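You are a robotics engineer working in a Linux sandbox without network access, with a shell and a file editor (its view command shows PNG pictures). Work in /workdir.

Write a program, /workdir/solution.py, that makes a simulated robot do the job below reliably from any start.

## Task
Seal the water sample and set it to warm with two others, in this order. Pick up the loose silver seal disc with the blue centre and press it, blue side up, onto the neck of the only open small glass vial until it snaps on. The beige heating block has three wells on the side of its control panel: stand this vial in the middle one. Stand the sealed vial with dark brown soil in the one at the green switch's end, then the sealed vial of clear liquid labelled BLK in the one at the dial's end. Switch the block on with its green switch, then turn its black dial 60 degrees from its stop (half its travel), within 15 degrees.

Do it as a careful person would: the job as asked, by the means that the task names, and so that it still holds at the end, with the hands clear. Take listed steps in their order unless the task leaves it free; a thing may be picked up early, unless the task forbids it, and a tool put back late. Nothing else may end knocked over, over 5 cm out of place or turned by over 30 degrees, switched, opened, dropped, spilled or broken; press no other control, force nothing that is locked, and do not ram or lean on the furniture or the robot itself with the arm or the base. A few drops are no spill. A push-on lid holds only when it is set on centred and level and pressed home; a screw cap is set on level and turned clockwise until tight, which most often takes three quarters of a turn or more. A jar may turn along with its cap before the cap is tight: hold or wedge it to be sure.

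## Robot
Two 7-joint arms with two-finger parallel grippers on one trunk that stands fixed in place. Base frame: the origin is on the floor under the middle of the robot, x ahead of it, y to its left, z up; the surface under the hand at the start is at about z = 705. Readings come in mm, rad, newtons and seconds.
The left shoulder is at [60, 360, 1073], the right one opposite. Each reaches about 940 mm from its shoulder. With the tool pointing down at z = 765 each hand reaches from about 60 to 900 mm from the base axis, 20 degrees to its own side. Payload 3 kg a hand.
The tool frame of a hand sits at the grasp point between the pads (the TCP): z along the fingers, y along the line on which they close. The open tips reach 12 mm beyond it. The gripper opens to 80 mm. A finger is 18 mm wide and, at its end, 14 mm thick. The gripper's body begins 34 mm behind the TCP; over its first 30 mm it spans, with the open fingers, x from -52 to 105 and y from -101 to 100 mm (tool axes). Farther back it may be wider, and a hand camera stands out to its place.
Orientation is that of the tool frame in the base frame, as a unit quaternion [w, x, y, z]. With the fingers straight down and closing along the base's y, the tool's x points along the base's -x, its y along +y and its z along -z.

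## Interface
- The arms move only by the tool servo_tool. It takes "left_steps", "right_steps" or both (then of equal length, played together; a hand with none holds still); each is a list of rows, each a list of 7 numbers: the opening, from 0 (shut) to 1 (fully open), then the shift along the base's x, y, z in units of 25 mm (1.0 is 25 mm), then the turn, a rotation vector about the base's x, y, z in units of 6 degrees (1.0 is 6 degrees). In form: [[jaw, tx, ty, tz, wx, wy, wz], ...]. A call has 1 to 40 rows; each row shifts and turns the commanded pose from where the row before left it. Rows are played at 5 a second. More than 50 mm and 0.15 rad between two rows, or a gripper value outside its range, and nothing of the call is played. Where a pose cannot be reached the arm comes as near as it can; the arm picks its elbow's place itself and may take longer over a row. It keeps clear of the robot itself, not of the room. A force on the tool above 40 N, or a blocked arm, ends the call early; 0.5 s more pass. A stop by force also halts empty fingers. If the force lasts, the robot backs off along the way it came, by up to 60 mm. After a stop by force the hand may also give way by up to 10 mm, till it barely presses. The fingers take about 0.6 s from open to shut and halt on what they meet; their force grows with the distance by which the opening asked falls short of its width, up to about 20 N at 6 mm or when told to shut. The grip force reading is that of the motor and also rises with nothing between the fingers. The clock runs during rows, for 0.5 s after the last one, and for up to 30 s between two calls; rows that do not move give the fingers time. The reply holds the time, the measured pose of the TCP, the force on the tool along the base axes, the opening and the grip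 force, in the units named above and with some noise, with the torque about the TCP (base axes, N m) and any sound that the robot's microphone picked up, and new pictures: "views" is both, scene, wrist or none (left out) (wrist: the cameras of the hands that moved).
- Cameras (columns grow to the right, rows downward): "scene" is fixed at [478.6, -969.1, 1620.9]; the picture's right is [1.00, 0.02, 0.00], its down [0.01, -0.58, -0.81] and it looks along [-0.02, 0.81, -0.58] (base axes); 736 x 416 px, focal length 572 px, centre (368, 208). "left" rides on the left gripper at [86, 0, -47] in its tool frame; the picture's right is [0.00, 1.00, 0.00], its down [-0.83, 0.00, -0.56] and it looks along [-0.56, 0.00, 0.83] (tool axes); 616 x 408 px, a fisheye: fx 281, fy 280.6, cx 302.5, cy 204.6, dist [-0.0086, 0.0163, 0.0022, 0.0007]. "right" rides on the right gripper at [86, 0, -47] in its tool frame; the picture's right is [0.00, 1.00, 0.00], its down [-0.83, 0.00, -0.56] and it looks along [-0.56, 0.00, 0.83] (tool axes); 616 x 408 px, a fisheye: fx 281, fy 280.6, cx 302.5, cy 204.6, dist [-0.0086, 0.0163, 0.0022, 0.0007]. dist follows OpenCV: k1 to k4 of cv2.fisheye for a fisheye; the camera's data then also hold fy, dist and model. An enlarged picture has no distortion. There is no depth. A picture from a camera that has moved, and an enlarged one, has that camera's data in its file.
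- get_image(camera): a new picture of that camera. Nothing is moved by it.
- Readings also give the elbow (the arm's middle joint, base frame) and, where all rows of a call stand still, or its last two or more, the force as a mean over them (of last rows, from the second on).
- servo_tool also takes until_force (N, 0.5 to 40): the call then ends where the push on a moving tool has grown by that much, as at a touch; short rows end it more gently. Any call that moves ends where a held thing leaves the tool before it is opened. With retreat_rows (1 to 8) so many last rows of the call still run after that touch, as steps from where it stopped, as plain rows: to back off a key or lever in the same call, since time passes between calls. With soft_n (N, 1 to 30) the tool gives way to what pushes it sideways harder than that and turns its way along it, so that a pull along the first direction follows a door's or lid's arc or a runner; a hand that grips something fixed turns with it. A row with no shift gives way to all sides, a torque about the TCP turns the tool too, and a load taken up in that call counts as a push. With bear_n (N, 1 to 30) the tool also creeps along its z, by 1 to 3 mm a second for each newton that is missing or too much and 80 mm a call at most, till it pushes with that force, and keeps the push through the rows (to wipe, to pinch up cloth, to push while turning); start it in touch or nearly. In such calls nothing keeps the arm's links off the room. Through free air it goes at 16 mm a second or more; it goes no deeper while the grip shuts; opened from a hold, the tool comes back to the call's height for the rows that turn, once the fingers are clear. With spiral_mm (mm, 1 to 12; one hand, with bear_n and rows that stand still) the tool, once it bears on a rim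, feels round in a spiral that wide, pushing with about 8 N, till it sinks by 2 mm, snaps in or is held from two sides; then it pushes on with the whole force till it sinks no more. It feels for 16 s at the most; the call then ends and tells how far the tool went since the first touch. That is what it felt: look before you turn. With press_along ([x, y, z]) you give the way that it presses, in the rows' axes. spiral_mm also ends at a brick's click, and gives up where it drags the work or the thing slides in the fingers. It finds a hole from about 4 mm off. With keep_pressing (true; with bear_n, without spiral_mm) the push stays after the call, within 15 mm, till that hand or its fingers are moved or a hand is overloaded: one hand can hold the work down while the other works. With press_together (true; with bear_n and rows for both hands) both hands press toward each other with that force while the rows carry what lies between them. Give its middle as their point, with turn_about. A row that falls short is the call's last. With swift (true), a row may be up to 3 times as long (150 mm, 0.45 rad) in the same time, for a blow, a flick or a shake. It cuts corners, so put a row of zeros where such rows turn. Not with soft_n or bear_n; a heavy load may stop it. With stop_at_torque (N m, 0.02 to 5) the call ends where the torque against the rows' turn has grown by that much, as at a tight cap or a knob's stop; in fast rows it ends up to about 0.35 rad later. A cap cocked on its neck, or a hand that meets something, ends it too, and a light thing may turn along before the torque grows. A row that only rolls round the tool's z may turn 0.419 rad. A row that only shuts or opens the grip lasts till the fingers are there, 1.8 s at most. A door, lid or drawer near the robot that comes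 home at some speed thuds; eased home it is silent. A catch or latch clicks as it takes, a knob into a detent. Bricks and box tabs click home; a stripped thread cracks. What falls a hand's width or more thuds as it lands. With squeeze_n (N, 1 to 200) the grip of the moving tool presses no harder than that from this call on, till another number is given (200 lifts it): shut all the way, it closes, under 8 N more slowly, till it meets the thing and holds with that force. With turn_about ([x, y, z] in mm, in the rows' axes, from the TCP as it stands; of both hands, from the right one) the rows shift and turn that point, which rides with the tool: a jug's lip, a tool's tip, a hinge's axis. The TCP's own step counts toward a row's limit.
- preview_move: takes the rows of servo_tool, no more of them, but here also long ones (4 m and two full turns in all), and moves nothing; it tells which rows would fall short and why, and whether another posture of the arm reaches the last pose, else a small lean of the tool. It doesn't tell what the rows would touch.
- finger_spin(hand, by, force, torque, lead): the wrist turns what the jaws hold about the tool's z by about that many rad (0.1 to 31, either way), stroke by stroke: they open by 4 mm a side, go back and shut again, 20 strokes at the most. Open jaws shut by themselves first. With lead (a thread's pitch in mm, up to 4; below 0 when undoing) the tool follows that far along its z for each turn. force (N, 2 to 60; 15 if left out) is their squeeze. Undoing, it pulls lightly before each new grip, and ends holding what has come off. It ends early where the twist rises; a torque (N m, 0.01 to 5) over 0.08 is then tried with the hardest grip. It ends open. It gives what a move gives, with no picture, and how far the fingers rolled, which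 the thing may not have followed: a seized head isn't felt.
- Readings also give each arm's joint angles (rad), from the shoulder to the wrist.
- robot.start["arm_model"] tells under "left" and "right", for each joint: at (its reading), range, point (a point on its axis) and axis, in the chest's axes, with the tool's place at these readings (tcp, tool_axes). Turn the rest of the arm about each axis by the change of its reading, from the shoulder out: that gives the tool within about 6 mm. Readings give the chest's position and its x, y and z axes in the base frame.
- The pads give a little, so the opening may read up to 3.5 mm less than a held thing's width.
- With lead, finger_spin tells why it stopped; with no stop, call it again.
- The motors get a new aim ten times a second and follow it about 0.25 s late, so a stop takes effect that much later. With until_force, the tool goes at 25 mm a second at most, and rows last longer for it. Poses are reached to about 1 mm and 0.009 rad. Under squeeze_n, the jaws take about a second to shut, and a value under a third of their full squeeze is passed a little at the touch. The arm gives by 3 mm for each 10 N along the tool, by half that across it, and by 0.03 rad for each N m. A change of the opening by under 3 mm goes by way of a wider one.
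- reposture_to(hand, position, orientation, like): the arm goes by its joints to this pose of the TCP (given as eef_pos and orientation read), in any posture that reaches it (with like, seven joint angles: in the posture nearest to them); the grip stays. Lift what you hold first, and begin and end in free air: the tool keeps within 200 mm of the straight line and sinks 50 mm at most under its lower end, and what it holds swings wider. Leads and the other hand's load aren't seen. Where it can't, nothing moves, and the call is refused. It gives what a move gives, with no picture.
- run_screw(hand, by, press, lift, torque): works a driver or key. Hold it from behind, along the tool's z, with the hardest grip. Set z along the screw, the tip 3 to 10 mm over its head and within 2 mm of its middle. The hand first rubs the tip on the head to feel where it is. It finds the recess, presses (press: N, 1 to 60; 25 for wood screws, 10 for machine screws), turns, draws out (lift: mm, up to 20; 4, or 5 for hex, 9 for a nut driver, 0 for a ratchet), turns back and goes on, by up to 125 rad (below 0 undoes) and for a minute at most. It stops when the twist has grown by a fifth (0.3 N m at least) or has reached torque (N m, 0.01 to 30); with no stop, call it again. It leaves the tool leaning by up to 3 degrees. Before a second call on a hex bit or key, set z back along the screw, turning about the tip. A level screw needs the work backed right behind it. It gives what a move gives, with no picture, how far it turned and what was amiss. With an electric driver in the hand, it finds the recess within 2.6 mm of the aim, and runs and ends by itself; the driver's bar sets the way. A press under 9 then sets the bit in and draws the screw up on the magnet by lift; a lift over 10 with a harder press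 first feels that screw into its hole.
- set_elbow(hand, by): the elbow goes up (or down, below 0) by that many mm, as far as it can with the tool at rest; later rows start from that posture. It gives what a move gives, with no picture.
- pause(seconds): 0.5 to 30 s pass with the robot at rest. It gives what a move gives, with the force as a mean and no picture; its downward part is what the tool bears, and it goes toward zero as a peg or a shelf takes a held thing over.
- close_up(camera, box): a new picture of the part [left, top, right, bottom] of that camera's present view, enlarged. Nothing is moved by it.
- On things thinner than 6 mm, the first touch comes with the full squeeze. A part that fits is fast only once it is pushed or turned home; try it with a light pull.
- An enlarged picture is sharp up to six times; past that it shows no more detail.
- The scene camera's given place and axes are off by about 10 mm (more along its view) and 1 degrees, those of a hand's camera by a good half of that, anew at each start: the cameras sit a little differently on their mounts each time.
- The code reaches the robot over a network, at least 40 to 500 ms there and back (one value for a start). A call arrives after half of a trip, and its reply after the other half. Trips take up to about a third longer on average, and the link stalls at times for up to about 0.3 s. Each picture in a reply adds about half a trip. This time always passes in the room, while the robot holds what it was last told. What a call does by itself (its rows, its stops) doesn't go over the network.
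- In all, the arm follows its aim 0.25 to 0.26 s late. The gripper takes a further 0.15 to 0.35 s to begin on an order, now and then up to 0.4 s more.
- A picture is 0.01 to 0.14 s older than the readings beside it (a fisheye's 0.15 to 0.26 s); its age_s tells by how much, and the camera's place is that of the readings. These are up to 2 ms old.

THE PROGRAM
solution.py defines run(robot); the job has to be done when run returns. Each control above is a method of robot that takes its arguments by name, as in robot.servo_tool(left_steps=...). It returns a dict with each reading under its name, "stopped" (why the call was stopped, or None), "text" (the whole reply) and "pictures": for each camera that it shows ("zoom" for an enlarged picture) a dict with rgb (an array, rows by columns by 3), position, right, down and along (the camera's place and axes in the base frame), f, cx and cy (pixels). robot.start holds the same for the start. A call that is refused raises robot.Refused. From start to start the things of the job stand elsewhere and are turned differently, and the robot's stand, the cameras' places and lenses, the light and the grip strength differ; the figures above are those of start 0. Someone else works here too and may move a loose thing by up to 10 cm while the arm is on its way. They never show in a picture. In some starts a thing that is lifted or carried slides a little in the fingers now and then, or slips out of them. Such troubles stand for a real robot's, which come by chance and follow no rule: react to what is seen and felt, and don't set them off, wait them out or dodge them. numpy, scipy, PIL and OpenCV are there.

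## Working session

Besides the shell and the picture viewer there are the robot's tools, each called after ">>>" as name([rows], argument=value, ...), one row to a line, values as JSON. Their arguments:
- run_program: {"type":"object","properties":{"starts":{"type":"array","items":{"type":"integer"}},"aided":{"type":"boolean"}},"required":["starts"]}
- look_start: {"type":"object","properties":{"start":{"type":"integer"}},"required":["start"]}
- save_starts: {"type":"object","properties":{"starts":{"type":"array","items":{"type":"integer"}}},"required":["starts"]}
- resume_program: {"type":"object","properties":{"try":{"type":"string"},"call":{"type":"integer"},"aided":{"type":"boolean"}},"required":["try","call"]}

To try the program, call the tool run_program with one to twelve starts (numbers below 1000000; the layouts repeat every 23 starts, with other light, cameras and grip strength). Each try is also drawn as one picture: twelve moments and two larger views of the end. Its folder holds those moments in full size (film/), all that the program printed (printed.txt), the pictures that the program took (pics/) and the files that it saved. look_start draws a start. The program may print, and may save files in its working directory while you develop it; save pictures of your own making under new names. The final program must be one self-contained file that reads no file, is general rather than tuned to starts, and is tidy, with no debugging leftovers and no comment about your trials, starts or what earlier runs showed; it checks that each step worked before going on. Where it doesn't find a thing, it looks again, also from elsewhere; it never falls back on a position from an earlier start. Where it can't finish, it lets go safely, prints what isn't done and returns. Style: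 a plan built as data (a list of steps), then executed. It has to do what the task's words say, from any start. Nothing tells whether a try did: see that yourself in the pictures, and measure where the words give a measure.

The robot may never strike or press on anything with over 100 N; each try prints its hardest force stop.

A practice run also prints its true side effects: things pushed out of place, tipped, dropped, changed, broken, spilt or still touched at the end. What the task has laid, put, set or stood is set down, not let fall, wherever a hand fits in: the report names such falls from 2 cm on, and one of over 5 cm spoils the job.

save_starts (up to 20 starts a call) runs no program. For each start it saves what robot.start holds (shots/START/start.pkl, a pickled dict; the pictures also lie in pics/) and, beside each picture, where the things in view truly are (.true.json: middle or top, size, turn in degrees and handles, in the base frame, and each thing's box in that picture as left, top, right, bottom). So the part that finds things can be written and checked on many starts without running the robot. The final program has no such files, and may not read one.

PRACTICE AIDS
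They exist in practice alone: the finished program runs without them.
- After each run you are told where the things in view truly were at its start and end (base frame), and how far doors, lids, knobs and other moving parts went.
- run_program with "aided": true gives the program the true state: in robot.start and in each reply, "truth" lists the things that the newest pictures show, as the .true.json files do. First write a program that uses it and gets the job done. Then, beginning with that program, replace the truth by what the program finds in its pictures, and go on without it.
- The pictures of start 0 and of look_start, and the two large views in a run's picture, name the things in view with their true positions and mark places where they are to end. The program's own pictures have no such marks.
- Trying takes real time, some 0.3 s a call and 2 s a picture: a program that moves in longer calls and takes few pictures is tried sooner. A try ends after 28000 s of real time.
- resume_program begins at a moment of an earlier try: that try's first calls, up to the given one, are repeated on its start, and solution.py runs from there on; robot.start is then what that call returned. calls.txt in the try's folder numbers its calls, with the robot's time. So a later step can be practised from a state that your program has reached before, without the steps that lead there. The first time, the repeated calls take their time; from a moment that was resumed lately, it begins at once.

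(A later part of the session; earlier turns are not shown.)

```bash
cd /workdir; cat src/b_arm.py
```

```text
FULL_OPENING = 80.0


class Setback(Exception):
    """A step did not go as it should. It is tried again, after going `back` by so many steps."""

    def __init__(self, message, back=0):
        super().__init__(message)
        self.back = back


def attitude(yaw, tilt):
    """Tool axes with the fingers leaning `tilt` degrees from straight down toward `yaw`, the camera on that side."""
    return Rotation.from_euler("ZY", [yaw, -tilt], degrees=True).as_matrix() @ np.diag([1.0, -1.0, -1.0])


def rotvec(matrix):
    return Rotation.from_matrix(matrix).as_rotvec()


def route(start, stops, pace=32.0):
    """Poses (place, axes) from `start` through `stops`, all given as (x, y, z, yaw, tilt), eased at each stop."""
    poses = []
    for a, b in zip([start, *stops], stops):
        a, b = np.asarray(a, float), np.asarray(b, float)
        count = int(1.25 * max(np.linalg.norm((b - a)[:3]) / pace, np.linalg.norm((b - a)[3:]) / 6.0)) + 1
        part = np.arange(1, count + 1) / count
        for p in a + np.outer(0.5 * part + 0.5 * part ** 2 * (3 - 2 * part), b - a):
            poses.append((p[:3], attitude(*p[3:])))
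    return poses


class Linkage:
    """The arm's kinematics, to foresee its posture along a route."""

    def __init__(self, start, hand):
        model = start["arm_model"][hand]
        chest, origin = np.array(start["chest axes"], float), np.array(start["chest position"], float)
        self.at, self.range = np.array(model["at"]), np.array(model["range"])
        self.points, self.axes = np.array(model["point"]) @ chest + origin, unit(model["axis"]) @ chest
        self.tcp, self.tool = np.array(model["tcp"]) @ chest + origin, (np.array(model["tool_axes"]) @ chest).T

    def forward(self, joints):
        turn, shift, points, axes = np.eye(3), np.zeros(3), [], []
        for point, axis, step in zip(self.points, self.axes, turned(self.axes * (joints - self.at)[:, None])):
            points.append(turn @ point + shift)
            axes.append(turn @ axis)
            turn, shift = turn @ step, shift + turn @ (point - step @ point)
        return turn @ self.tcp + shift, turn @ self.tool, np.array(points), np.array(axes)

    def step_toward(self, joints, place, tool):
        """Joints nearer to a pose, and the way in which they can move without moving the tool."""
        tcp, now, points, axes = self.forward(joints)
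        jacobian = np.r_[np.cross(axes, tcp - points).T / 300, axes.T]
        left, gains, right = np.linalg.svd(jacobian)
        error = np.r_[(place - tcp) / 300, rotvec(tool @ now.T)]
        return joints + (error @ left * gains / (gains ** 2 + 1e-4)) @ right[:6], right[6]

    def strain(self, joints, poses):
        """How near the arm comes along the poses to a limit, a jerk or the room at its left: under 1 is at ease."""
        worst = 0.0
        for place, tool in poses:
            before = joints
            for _ in range(2):
                joints = self.step_toward(joints, place, tool)[0]
            tcp, _, points, axes = self.forward(joints)
            shoulder, elbow, wrist = points[[0, 3, 5]]
            side = max(elbow[1] + 60 * abs(axes[3, 1]), wrist[1] + 60 * abs(axes[5, 1]))
            room = np.minimum(joints - self.range[:, 0], self.range[:, 1] - joints).min()
            worst = max(worst, 1 + (side - abs(shoulder[1]) + 10) / 60, 1 + (shoulder[2] - elbow[2]) / 150,
                        1 + (0.15 - room) / 0.15, np.abs(joints - before).max() / 0.5, np.linalg.norm(place - tcp) / 5)
        return worst

    def swivel(self, joints, sense):
        """Postures, ever farther from this one, with the elbow swung one way and the tool where it is."""
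        place, tool = self.forward(joints)[:2]
        postures, heading = [], None
        for count in range(1, 21):
            joints, free = self.step_toward(joints, place, tool)
            heading = sense * free if heading is None else free * np.sign(free @ heading)
            joints = self.step_toward(joints + 0.12 * heading, place, tool)[0]
            if np.minimum(joints - self.range[:, 0], self.range[:, 1] - joints).min() < 0.05:
                break
            if count % 2 == 0:
                postures.append(joints)
        return postures

    def best_swivel(self, joints, poses):
        """The least strain along the poses, and the postures through which to swing the elbow first to get it."""
        best = (self.strain(joints, poses), [])
        if best[0] > 1:
            ways = [self.swivel(joints, sense) for sense in (1, -1)]
            choices = [(self.strain(way[i], poses), way[:i + 1]) for way in ways for i in range(len(way))]
            best = min([best, *choices], key=lambda choice: max(choice[0], 0.4) + 0.03 * len(choice[1]))
        return best


class Arm:
    """One arm, moved by poses in the base frame."""

    def __init__(self, robot, hand):
        self.robot, self.hand, self.reply = robot, hand, robot.start
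        self.opening = min(self.width, FULL_OPENING)
        self.linkage = Linkage(robot.start, hand)
        self.sounds = []

    @property
    def position(self):
        return np.array(self.reply[self.hand + "_eef_pos"], float)

    @property
    def axes(self):
        return Rotation.from_quat(np.roll(self.reply[self.hand + "_orientation"], -1)).as_matrix()

    @property
    def pose(self):
        """(x, y, z, yaw, tilt)"""
        axes = self.axes
        yaw = (np.degrees(np.arctan2(axes[0, 1], -axes[1, 1])) + 90) % 360 - 90
        return np.r_[self.position, yaw, np.degrees(np.arctan2(axes[2, 0], -axes[2, 2]))]

    @property
    def width(self):
        return float(self.reply[self.hand + "_gripper_width"])

    @property
    def force(self):
        return np.array(self.reply[self.hand + "_ft_force"], float)

    @property
    def joints(self):
        return np.array(self.reply[self.hand + "_joint angles"], float)

    def take_in(self, reply):
        self.reply = reply
        self.sounds += re.findall(r"\w+", " ".join(re.findall(r"^heard:(.*)", reply["text"], re.M)))

    def play(self, steps, rest=0, **options):
        """Play steps of (shift, turn) and then `rest` still rows. Gives why it stopped early, or None."""
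        steps = list(steps) + [(np.zeros(3), np.zeros(3))] * rest
        rows = [[self.opening / FULL_OPENING, *(shift / 25).tolist(), *(np.degrees(turn) / 6).tolist()]
                for shift, turn in steps]
        for first in range(0, len(rows), 40):
            self.take_in(self.robot.servo_tool(**{self.hand + "_steps": rows[first:first + 40]}, **options))
            if self.reply["stopped"]:
                return self.reply["stopped"]
        return None

    def travel(self, *stops, pace=32.0):
        """Go through free air by way of the stops (x, y, z, yaw, tilt)."""
        poses = [(self.position, self.axes)] + route(self.pose, stops, pace)
        steps = [(b[0] - a[0], rotvec(b[1] @ a[1].T)) for a, b in zip(poses, poses[1:])]
        stopped = self.play(steps, rest=1)
        if stopped or np.linalg.norm(self.position - poses[-1][0]) > 15:
            raise Setback(f"a move fell short ({stopped})")

    def shift(self, shift=(0, 0, 0), turn=(0, 0, 0), pace=12.0, **options):
        shift, turn = np.asarray(shift, float), np.asarray(turn, float)
        count = int(max(np.linalg.norm(shift) / pace, np.linalg.norm(turn) / 0.07)) + 1
        return self.play([(shift / count, turn / count)] * count, **options)

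    def feel(self, shift, force=3.0, pace=4.0, **options):
        """Move until something is touched. Tells whether it was."""
        stopped = self.shift(shift, pace=pace, until_force=force, **options)
        if stopped and "force" not in stopped:
            raise Setback(f"a move was stopped ({stopped})")
        return bool(stopped)

    def settle(self, goal, point=(0, 0, 0), tolerance=0.4):
        """Bring a point of the tool to `goal` by small corrections."""
        for _ in range(7):
            error = goal - self.position - self.axes @ point
            if np.hypot(*error[:2]) < tolerance and abs(error[2]) < 1.2:
                break
            stopped = self.shift(error * (1.0 if np.linalg.norm(error) > 2.5 else 0.6))
            if stopped:
                raise Setback(f"a small move was stopped ({stopped})")

    def grip(self, opening, **options):
        self.opening = float(opening)
        self.play([], rest=4, **options)

    def foresee(self, *stops):
        return self.linkage.best_swivel(self.joints, route(self.pose, stops, 60.0))

    def prepare(self, *stops):
        """Swing the elbow, if need be, to where the arm can pass through the stops at ease."""
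        postures = self.foresee(*stops)[1]
        place, orientation = self.position.tolist(), list(self.reply[self.hand + "_orientation"])
        for like in postures[::-1][::2][::-1]:
            self.take_in(self.robot.reposture_to(hand=self.hand, position=place, orientation=orientation,
                                                 like=like.tolist()))


class Eye:
    """The camera of an arm."""

    def __init__(self, arm):
        self.arm, self.mount = arm, np.zeros(6)
        self.first = arm.robot.start["pictures"][arm.hand]
        self.place = (self.first["position"] - arm.position) @ arm.axes
        self.axes = {name: np.asarray(self.first[name]) @ arm.axes for name in ("right", "down", "along")}
        self.white = View(self.first, self.mount).white

    def look(self):
        pictures = self.arm.robot.get_image(camera=self.arm.hand)["pictures"]
        return View(pictures[self.arm.hand], self.mount)

    def zoom(self, point, radius):
        """An enlarged picture of what lies within `radius` mm of a point."""
        tool = self.arm.axes
        axes = {name: tool @ axis for name, axis in self.axes.items()}
        camera = Camera(dict(self.first, position=self.arm.position + tool @ self.place, **axes), self.mount)
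        half = np.clip(radius * camera.focal[0] / np.linalg.norm(point - camera.position), 45, camera.height / 2 - 1)
        middle = np.clip(camera.project(point), half, np.array([camera.width, camera.height]) - half)
        box = [int(edge) for edge in (*(middle - half), *(middle + half))]
        return View(self.arm.robot.close_up(camera=self.arm.hand, box=box)["pictures"]["zoom"], self.mount, self.white)

    def dot(self, expected, radius=16, normal=UP):
        return dot_pose(self.zoom(expected, radius), expected, radius, normal)
```

```bash
cd /workdir; cat src/c_job.py
```

```text
# Poses (x, y, z, yaw, tilt) that show the whole bench from many sides.
SURVEY = [(470, 190, 990, 180, 19), (490, -100, 990, 180, 19), (440, -150, 900, 135, 0),
          (420, -90, 960, 95, 32), (440, 130, 940, 70, 5), (370, 40, 990, 15, 19)]
BENCH_MIDDLE = np.mean(SURVEY, axis=0)[:3]
BLOCK_VIEWS = [(690, 100, 975, 10, 32), (650, 170, 990, 10, 38), (660, 40, 990, 5, 38)]
READY, PARKED = (480, 130, 1030), (380, -500, 1080)
VIAL_TILT, VIAL_GRIP, VIAL_OPENING, DISC_OPENING, PANEL_TILT = 40.0, 62.0, 44.0, 38.0, 35.0
DISC_SQUEEZE, FULL_SQUEEZE = 5.0, 200.0
FINGERTIP, CLEAR_HEIGHT = 12.0, 125.0

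# Points on the lower side of the open hand, in the tool frame.
HAND = np.array([(x, y, z) for x, z in ((19, -34), (-19, -34), (-25, -67), (-30, -100)) for y in range(-102, 103, 12)]
                + [(x, y, z) for x, z in ((-52, -46), (-52, -81), (-36, -46)) for y in (-12, 12)]
                + [(x, y, z) for x, z in ((45, -36), (70, -35), (93, -34), (109, -57)) for y in (-30, -10, 10, 30)]
                + [(x, side * y, z) for x in (-9, 9) for side in (-1, 1) for y, z in ((35, 12), (35, -2), (48, -22))],
                float)


class Job:
    """What is known of the bench, and the steps of the job."""

    def __init__(self, robot):
        self.robot = robot
        self.arm = Arm(robot, "left")
        self.eye = Eye(self.arm)
        self.bench = BENCH_GUESS
        self.scene = None
        self.places = {}
        self.capped, self.in_block = False, []
        self.mouth, self.heading = None, 0.0
        self.held = None
        self.attempt = 0

    # ---------------------------------------------------------------- moving and looking

    def above(self, place, height):
        return np.array([place[0], place[1], self.bench + height])

    def rise(self):
        """Lift the hand, and what it holds, over everything that stands on the bench."""
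        pose = self.arm.pose
        height = self.bench + CLEAR_HEIGHT + (VIAL_GRIP if self.held and self.held["name"] != "disc" else 30)
        if pose[2] < height - 5:
            self.arm.travel((*pose[:2], height, *pose[3:]), pace=20)

    def go(self, *stops, then=(), pace=32.0):
        """Go over the bench by way of the stops, in a posture that also suits the poses that come `then`."""
        self.rise()
        self.arm.prepare(*stops, *then)
        self.arm.travel(*stops, pace=pace)

    def views_from(self, poses):
        views = []
        for index, pose in enumerate(poses):
            self.go(pose, then=poses[index + 1:index + 3])
            views.append(self.eye.look())
        self.eye.white = np.median([view.white for view in views], axis=0)
        return views

    def survey_poses(self):
        offset = np.array([(0, 0, 0), (-35, 30, 20), (35, -30, -20), (0, 0, 40)][self.attempt % 4] + (0, 0))
        return [pose + offset for pose in SURVEY]

    def survey(self):
        views = self.views_from(self.survey_poses())
        if calibrate(views, self.eye.mount) > 0.6:
            self.eye.mount[:] = 0
            raise Setback("the views of the bench do not agree")
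        scene = Scene(views, self.bench)
        tops = [dot[2] for dot in scene.dots if dot[2] > self.bench + 50 and scene.hemmed_in(dot) < 0.25]
        if not tops:
            raise Setback("no sealed vial stands free on the bench")
        self.bench = float(np.median(tops)) - SEALED_TOP
        self.places = {}
        self.recognise(Scene(views, self.bench), BENCH_MIDDLE, 340)
        missing = {"disc", "water", "soil", "blank"} - set(self.places)
        if missing and self.attempt < 2:
            raise Setback("not found: " + ", ".join(sorted(missing)))

    def recognise(self, scene, centre, half_size):
        """Note where the scene shows the things of the job. Gives the names of those that it shows."""
        self.scene = scene
        lying = [dot for dot in scene.dots if abs(dot[2] - self.bench - DOT_RISE) < 5 and scene.hemmed_in(dot) < 0.6]
        standing = [(dot, scene.brownness(dot)) for dot in scene.dots
                    if scene.hemmed_in(dot) + abs(dot[2] - self.bench - SEALED_TOP) / 6 < 0.75]
        standing = sorted((pair for pair in standing if pair[1] is not None), key=lambda pair: pair[1])
        clear = [dot for dot, brown in standing if brown < -0.02]
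        choices = {"soil": [dot for dot, brown in standing[::-1] if brown >= -0.02], "blank": clear}
        if self.capped:
            choices["water"] = clear
        else:
            choices.update(disc=lying, water=scene.open_vials(centre, half_size))
        wanted = [name for name in choices if name not in self.in_block and not (self.held and self.held["name"] == name)]
        pairs = [(apart(place, self.places[name]) + 40 * rank * (name == "water" and not self.capped)
                  if name in self.places else 150 + rank, name, place)
                 for name in wanted for rank, place in enumerate(choices[name])]
        found = {}
        for cost, name, place in sorted(pairs, key=lambda pair: pair[0]):
            if name not in found and cost < 190 and all(apart(place, other) > 15 for other in found.values()):
                found[name] = place
        self.places.update(found)
        return set(found)

    def find(self, name):
        """Look round the place where a thing was last seen and, failing that, over the whole bench."""
        if name in self.places:
            x, y = np.clip(self.places[name][:2] - [65, 35], (350, -180), (560, 170))
            height = self.bench + 250
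            poses = [(x + dx, y + dy, height, 30, 19) for dx, dy in ((-25, 70), (-25, -70), (55, 0))]
            if name in self.recognise(Scene(self.views_from(poses), self.bench), self.places[name], 140):
                return self.places[name]
            del self.places[name]
        if name in self.recognise(Scene(self.views_from(self.survey_poses()), self.bench), BENCH_MIDDLE, 340):
            return self.places[name]
        raise Setback(f"the {name} is not to be seen")

    def find_block(self):
        view = self.views_from([BLOCK_VIEWS[self.attempt % len(BLOCK_VIEWS)]])[0]
        found = find_wells(view, self.bench)
        if found is None or green_spot(view, found[0] + rotation_z(found[1]) @ SWITCH, found[1]) is None:
            raise Setback("the heating block is not to be seen")
        self.mouth, self.heading = found
        self.go((*self.on_block((-45, 0, 85)), self.block_yaw, VIAL_TILT), then=[self.staging(WELLS[0])])
        found = refine_wells([self.eye.zoom(self.on_block(WELLS.mean(0)), 75)], self.mouth, self.heading)
        self.arm.travel(self.staging(WELLS[0]))
        if found is None:
            raise Setback("the wells are not clear to see")
        self.mouth, self.heading = found

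    def on_block(self, offset):
        return self.mouth + rotation_z(self.heading) @ np.asarray(offset, float)

    @property
    def block_yaw(self):
        return float(np.degrees(self.heading))

    # ---------------------------------------------------------------- taking things up

    def best_approach(self, name, grasp, tilt, preferred):
        """Poses over and at a grasp, with the yaw that leaves the hand most room and that the arm can follow."""
        step, levels = 4.0, np.arange(35.0, 130, 15)
        grid = level_grid(self.above(grasp, 0), 160, step)
        away = np.linalg.norm(grid[..., :2] - grasp[:2], axis=-1) > 28
        room = [step * cv2.distanceTransform((~(self.scene.blocked(grid + level * UP) & away)).astype(np.uint8),
                                             cv2.DIST_L2, 3) for level in levels]
        vials = [place for other, place in self.places.items() if other not in (name, "disc", *self.in_block)]
        vials += [dot for dot in self.scene.dots if dot[2] > self.bench + 50 and apart(dot, self.places[name]) > 20]

        def merit(yaw):
            points = grasp + HAND @ attitude(yaw, tilt).T
            low = points[points[:, 2] < self.bench + SEALED_TOP + 12]
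            from_vials = min([np.linalg.norm(low[:, :2] - vial[:2], axis=1).min() - VIAL_RADIUS for vial in vials] + [25])
            i, j = np.clip(np.rint((points - grid[0, 0])[:, :2] / step).astype(int), 0, len(grid) - 1).T
            level = np.clip(np.searchsorted(levels, points[:, 2] - self.bench) - 1, 0, len(levels) - 1)
            from_rest = np.minimum(np.array(room)[level, i, j], 20)
            return 2 * from_vials + 0.5 * from_rest.min() + 2 * from_rest.mean() - 0.08 * abs(yaw - preferred)

        choices = []
        for yaw in sorted(range(-20, 211, 10), key=merit, reverse=True):
            poses = (*self.above(grasp, CLEAR_HEIGHT + 35), yaw, tilt), (*grasp, yaw, tilt)
            strain = self.arm.foresee(*poses)[0]
            choices.append((merit(yaw) - 40 * max(strain - 1, 0), strain, poses))
            if strain <= 1:
                break
        _, strain, poses = max(choices, key=lambda choice: choice[0])
        if strain > 1.7:
            raise Setback(f"the arm cannot take the {name} where it is")
        return poses

    def confirm(self, name, dot, radius, slack):
        """Look closely at a thing's dot, which is to be level and within `slack` of where it was."""
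        seen = self.eye.dot(dot, radius)
        if seen is None or apart(seen[0], dot) > slack or abs(seen[0][2] - dot[2]) > 6 or seen[1][2] < 0.97:
            raise Setback(f"the {name} is no longer where it was")
        self.places[name] = seen[0]
        return seen

    def check_hold(self):
        if self.held and self.arm.width < 15:
            self.held = None
        if self.held is None:
            raise Setback("it has left the fingers", back=1)

    def gauge(self):
        """Measure how the held thing sits in the fingers now: its dot and its axis, in the tool frame."""
        self.check_hold()
        arm, held = self.arm, self.held
        for radius in (14, 40):
            seen = self.eye.dot(arm.position + arm.axes @ held["dot"], radius, arm.axes @ held["axis"])
            if seen is not None:
                held["dot"], held["axis"] = (seen[0] - arm.position) @ arm.axes, seen[1] @ arm.axes
                return
        raise Setback(f"the {held['name']} is not to be seen in the fingers")

    def shut_on(self, name, dot, normal, widths, squeeze):
        arm = self.arm
        arm.grip(0, squeeze_n=squeeze)
        if not widths[0] < arm.width < widths[1]:
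            arm.grip(VIAL_OPENING)
            raise Setback(f"the fingers did not close on the {name}")
        self.held = {"name": name, "dot": (dot - arm.position) @ arm.axes, "axis": normal @ arm.axes,
                     "skew": (normal - UP) @ arm.axes, "from": arm.pose}

    def take_disc(self):
        arm = self.arm
        dot = self.above(self.find("disc"), DOT_RISE)
        over, grasp = self.best_approach("disc", self.above(dot, FINGERTIP), 0, 110)
        arm.opening = DISC_OPENING
        self.go(over, then=[grasp])
        dot = self.above(self.confirm("disc", dot, 30, 10)[0], DOT_RISE)
        arm.travel((*self.above(dot, 100), *grasp[3:]))
        if arm.feel(self.above(dot, FINGERTIP + 12) - arm.position, 4, 5):
            raise Setback("the hand met something on its way to the disc")
        dot = self.confirm("disc", dot, 16, 6)[0]
        arm.settle(dot + (FINGERTIP + 5) * UP, tolerance=0.6)
        if not arm.feel(-12 * UP, pace=1.5):
            raise Setback("the fingertips did not meet the bench")
        self.shut_on("disc", *self.confirm("disc", dot, 14, 4), (17, 24), DISC_SQUEEZE)

    def take_vial(self, name):
        arm = self.arm
        dot = self.above(self.find(name), SEALED_TOP)
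        over, grasp = self.best_approach(name, self.above(dot, VIAL_GRIP), VIAL_TILT, 50)
        arm.opening = VIAL_OPENING
        self.go(over, then=[grasp])
        dot = self.confirm(name, dot, 25, 10)[0]
        arm.travel((*(dot + 36 * UP), *grasp[3:]), pace=15)
        dot = self.confirm(name, dot, 16, 6)[0]
        grasp = dot - (SEALED_TOP - VIAL_GRIP) * UP
        if arm.feel(grasp - arm.position, 4, 5):
            raise Setback(f"the hand met something on its way to the {name} vial")
        arm.settle(grasp, tolerance=0.6)
        self.shut_on(name, *self.confirm(name, dot, 14, 4), (19, 25), FULL_SQUEEZE)
        if name == "water" and self.last_sound() == "pop":
            self.let_go()
            raise Setback("the disc has come loose", back=1)

    # ---------------------------------------------------------------- sealing

    def last_sound(self):
        return next((sound for sound in reversed(self.arm.sounds) if sound in ("snap", "pop")), None)

    def locate_rim(self):
        """Look at the open vial from two sides, ending straight over it."""
        arm = self.arm
        yaw = self.held["from"][3] + (0, 0, -35, 35)[self.attempt % 4]
        rim = self.above(self.places["water"], RIM_TOP)
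        aside = attitude(yaw, 0) @ (-10, 55, 0)
        aside *= np.sign(aside @ (BENCH_MIDDLE - rim) + 1e-6)
        self.go((*(rim + aside + 58 * UP), yaw, 0), then=[(*rim, yaw, 0)])
        first = self.eye.zoom(rim, 26)
        rim = find_rim(first, rim, 13)
        if rim is None:
            return None
        arm.travel((*(rim + 38 * UP), yaw, 0), pace=20)
        second = self.eye.zoom(rim, 18)
        again = find_rim(second, rim, 5)
        if again is None or apart(rim, again) > 3:
            return None
        return refine_rim([first, second], (rim + again) / 2, 3.0, 0.35)

    def set_disc_on(self):
        """Set the disc lightly on the open vial and open the fingers."""
        arm = self.arm
        self.check_hold()
        rim = self.locate_rim() if "water" in self.places and self.attempt == 0 else None
        if rim is None:
            self.find("water")
            rim = self.locate_rim()
        if rim is None:
            raise Setback("the open vial is not where it was")
        self.places["water"] = rim
        self.gauge()
        lean = np.cross(arm.axes @ (self.held["axis"] - self.held["skew"]), UP)
        if np.linalg.norm(lean) > 0.05:
            arm.shift(turn=lean)
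        arm.settle(rim + (DOT_RISE + 6) * UP, self.held["dot"], 0.4)
        self.gauge()
        arm.settle(rim + (DOT_RISE + 6) * UP, self.held["dot"], 0.6)
        if not arm.feel(-10 * UP, 2.0, 1.0):
            raise Setback("the disc did not meet the vial")
        arm.grip(28)
        self.held, self.capped = None, True
        del self.places["disc"]

    def disc_on_vial(self):
        """The disc's dot, seen from straight over the vial."""
        arm, rim = self.arm, self.above(self.places["water"], RIM_TOP)
        arm.travel((*arm.position[:2], rim[2] + 36, arm.pose[3], 0), (*(rim + 36 * UP), arm.pose[3], 0), pace=10)
        seen = self.eye.dot(rim + DOT_RISE * UP) or self.eye.dot(rim + DOT_RISE * UP, 25)
        if seen is None:
            self.capped = False
            self.places["disc"] = rim
            raise Setback("the disc is not on the vial", back=2)
        return seen

    def press_disc(self):
        """Press on the disc's middle with the shut fingertips. If it is off centre, take it up again."""
        arm = self.arm
        dot, normal = self.disc_on_vial()
        if self.last_sound() == "snap":
            return
        if apart(dot, self.places["water"]) < 3 and self.attempt % 3 < 2:
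            arm.grip(0, squeeze_n=FULL_SQUEEZE)
            arm.settle(dot + (FINGERTIP + 7) * UP, tolerance=0.6)
            arm.feel(-14 * UP, 9 + 3 * (self.attempt % 3), 0.8)
            arm.shift(12 * UP, pace=3)
            arm.opening = DISC_OPENING
            self.disc_on_vial()
            if self.last_sound() != "snap":
                raise Setback("the disc has not snapped on")
            return
        arm.grip(DISC_OPENING)
        arm.settle(dot + (FINGERTIP - DOT_RISE) * UP, tolerance=0.6)
        self.shut_on("disc", dot, normal, (17, 24), DISC_SQUEEZE)
        self.capped = False
        raise Setback("the disc has to be set on anew", back=1)

    # ---------------------------------------------------------------- the heating block

    def staging(self, well):
        return (*self.on_block(well + (-110, 0, 25 + VIAL_GRIP)), self.block_yaw + 10, VIAL_TILT)

    def upright_vial(self):
        """Gauge the held vial and tilt the hand so that it hangs upright. Gives its foot in the tool frame."""
        arm = self.arm
        for _ in range(3):
            self.gauge()
            axis = unit((self.held["axis"] - self.held["skew"]) * (1, 0, 1))
            error = np.arcsin(np.cross(arm.axes @ axis, UP) @ arm.axes[:, 1])
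            if abs(error) > 0.5:
                raise Setback("the vial has turned too far in the fingers")
            if abs(error) < 0.015:
                break
            arm.shift(turn=error * arm.axes[:, 1])
        return self.held["dot"] - SEALED_TOP * axis

    def lower_into(self, mouth, foot):
        """Lower the held vial into a well, feeling round if it meets the edge."""
        arm = self.arm
        offsets = np.r_[np.zeros((1, 3)), level_circle(np.zeros(3), 1.4, 5), level_circle(np.zeros(3), 2.8, 8)]

        def depth():
            return mouth[2] - (arm.position + arm.axes @ foot)[2]

        for offset in offsets:
            arm.settle(mouth + offset + 3.5 * UP, foot, 0.45)
            arm.feel(-(WELL_DEPTH + 9) * UP, pace=3.0)
            if 6 < depth() < WELL_DEPTH - 3.5:
                arm.feel(-(WELL_DEPTH + 5 - depth()) * UP, 8, 2.0, soft_n=2)
            if depth() >= WELL_DEPTH - 3.5:
                return
            arm.shift((max(depth(), 0) + 6) * UP)
            foot = self.upright_vial()
        raise Setback("the vial does not go into its well")

    def stand_vial(self, well, swing):
        """Stand the held vial in a well, the hand swung so that its fingers pass the vial in the middle."""
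        arm, yaw = self.arm, self.block_yaw + swing
        self.check_hold()
        self.go(self.staging(well))
        foot = self.upright_vial()
        tilt = arm.pose[4]
        hover = self.on_block(well) + 20 * UP - attitude(yaw, tilt) @ foot
        self.go((*arm.position[:2], max(hover[2], arm.position[2]), yaw, tilt), (*hover, yaw, tilt), pace=20,
                then=[(*(hover - (20 + WELL_DEPTH) * UP), yaw, tilt), self.staging(well)])
        found = refine_wells([self.eye.zoom(self.on_block(WELLS[3]), 70)], self.mouth, self.heading, WELLS[3:],
                             shift_only=True)
        if found is None:
            raise Setback("the wells are not clear to see")
        self.lower_into(found[0] + rotation_z(self.heading) @ well, self.upright_vial())
        arm.grip(2 * VIAL_RADIUS + 5.5)
        self.in_block.append(self.held["name"])
        self.held = None
        arm.shift(-30 * arm.axes[:, 2] + 8 * UP, pace=6)
        arm.shift(25 * UP, rest=1)

    def check_well(self, well):
        """See that a vial stands in the well, on its floor."""
        arm, top = self.arm, self.on_block(well) + (SEALED_TOP - WELL_DEPTH) * UP
        if self.attempt:
            arm.travel((*self.on_block(well + (-40, 12 * (-1) ** self.attempt, 90)), self.block_yaw, 30), pace=20)
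        seen = self.eye.dot(top)
        arm.travel(self.staging(well))
        if seen is None or apart(seen[0], top) > 7 or abs(seen[0][2] - top[2]) > 5:
            if self.attempt % 3 < 2:
                raise Setback("the vial is not to be seen in its well")
            self.in_block.pop()
            raise Setback("the vial is not in its well", back=2)

    def face_panel(self, control):
        """Hold the hand before and over a control, where the camera sees it."""
        pose = (*self.on_block(control + (-44, 0, 65)), self.block_yaw, PANEL_TILT)
        over = (*pose[:2], self.bench + CLEAR_HEIGHT + 35, *pose[3:])
        if apart(self.arm.position, pose) > 30:
            self.go(over, then=[pose, (*self.on_block(control), *pose[3:])], pace=22)
        self.arm.travel(pose, pace=22)

    def is_on(self):
        return display_lit(self.eye.look(), self.on_block(DISPLAY), self.heading)

    def switch_on(self):
        arm = self.arm
        inward = rotation_z(self.heading) @ PANEL_IN
        arm.opening = 0.0
        self.face_panel(SWITCH)
        if self.is_on():
            return
        if green_spot(self.eye.zoom(self.on_block(SWITCH), 30), self.on_block(SWITCH), self.heading) is None:
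            raise Setback("the green switch is not to be seen")
        upper_half = self.on_block(SWITCH + (5 + (0, 2, -1.5, 3)[self.attempt % 4]) * PANEL_UP)
        tip = np.array([8, 0, FINGERTIP])
        arm.settle(upper_half - 12 * inward, tip, 0.6)
        arm.feel(20 * inward, 6 + 2 * self.attempt, 1.0)
        arm.shift(-15 * inward)
        self.face_panel(SWITCH)
        if not self.is_on():
            raise Setback("the display has not lit up")

    def read_dial(self):
        dial = self.on_block(DIAL)
        for aside in (0, 15, -15):
            self.face_panel(DIAL + (0, aside, 0))
            angle = pointer_angle(self.eye.zoom(self.on_block(DIAL - 15 * PANEL_IN), 26), dial, self.heading)
            if angle is not None and abs(angle) < np.radians(70):
                return angle
        raise Setback("the dial's pointer is not to be seen")

    def set_dial(self):
        """Turn the pointer, in short strokes, to straight up: the middle of its travel."""
        arm = self.arm
        inward = rotation_z(self.heading) @ PANEL_IN
        arm.opening = DISC_OPENING
        for _ in range(3):
            remaining = -self.read_dial()
            if abs(remaining) < np.radians(5):
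                return
            strokes = int(abs(remaining) / np.radians(33)) + 1
            stroke = remaining / strokes * inward
            grasp = self.on_block(DIAL) - 17.5 * inward
            arm.shift(turn=-stroke / 2)
            arm.settle(grasp - 24 * inward, tolerance=0.6)
            arm.feel(24 * inward, 4)
            for count in range(strokes):
                if count:
                    arm.shift(turn=-stroke)
                arm.grip(0)
                if 14 < arm.width < 28:
                    arm.shift(turn=stroke)
                arm.grip(DISC_OPENING)
            arm.shift(-26 * inward)
            arm.shift(turn=-stroke / 2)
        raise Setback("the dial does not come to its middle")

    # ---------------------------------------------------------------- beginning and end

    def make_room(self):
        other = Arm(self.robot, "right")
        other.travel((*PARKED, *other.pose[3:]))
        self.arm.travel((*READY, *self.arm.pose[3:]))

    def let_go(self):
        """Set down what is held where it was taken up, and open the fingers."""
        arm = self.arm
        if self.held and arm.width > 15 and np.linalg.norm(arm.position - self.held["from"][:3]) > 3:
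            origin = self.held["from"]
            self.go((*self.above(origin, CLEAR_HEIGHT + VIAL_GRIP), *origin[3:]), then=[origin])
            arm.feel(origin[:3] - 10 * UP - arm.position)
        arm.grip(VIAL_OPENING)
        self.held = None

    def withdraw(self):
        self.go((*READY, 30, 19))


def stand_in_well(name, words, well, swing):
    return [(f"pick up {words[0]}", Job.take_vial, {"name": name}),
            (f"stand {words[0]} in {words[1]}", Job.stand_vial, {"well": well, "swing": swing}),
            (f"check {words[1]}", Job.check_well, {"well": well})]


# What is to be done: the step in words, how it is done and with what.
PLAN = [
    ("move the arms to their places", Job.make_room, {}),
    ("find the disc and the vials", Job.survey, {}),
    ("find the heating block", Job.find_block, {}),
    ("pick up the disc", Job.take_disc, {}),
    ("set the disc on the open vial", Job.set_disc_on, {}),
    ("press the disc until it snaps on", Job.press_disc, {}),
    *stand_in_well("water", ("the water vial", "the middle well"), WELLS[0], 0),
    *stand_in_well("soil", ("the soil vial", "the well at the switch's end"), WELLS[1], -10),
    *stand_in_well("blank", ("the BLK vial", "the well at the dial's end"), WELLS[2], 12),
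    ("switch the block on", Job.switch_on, {}),
    ("turn the dial by 60 degrees", Job.set_dial, {}),
    ("take the hand clear", Job.withdraw, {}),
]
ATTEMPTS = 7


def run(robot):
    job, index, setbacks = Job(robot), 0, [0] * len(PLAN)
    while index < len(PLAN) and max(setbacks) < ATTEMPTS:
        words, action, details = PLAN[index]
        job.attempt = setbacks[index]
        try:
            action(job, **details)
            index += 1
        except (Setback, robot.Refused) as trouble:
            print(f"{words}: {trouble}")
            setbacks[index] += 1
            index -= getattr(trouble, "back", 0)
    if index < len(PLAN):
        for action in (job.let_go, job.withdraw):
            try:
                action()
            except (Setback, robot.Refused) as trouble:
                print(trouble)
        print("Not done: " + "; ".join(words for words, _, _ in PLAN[index:]))
```

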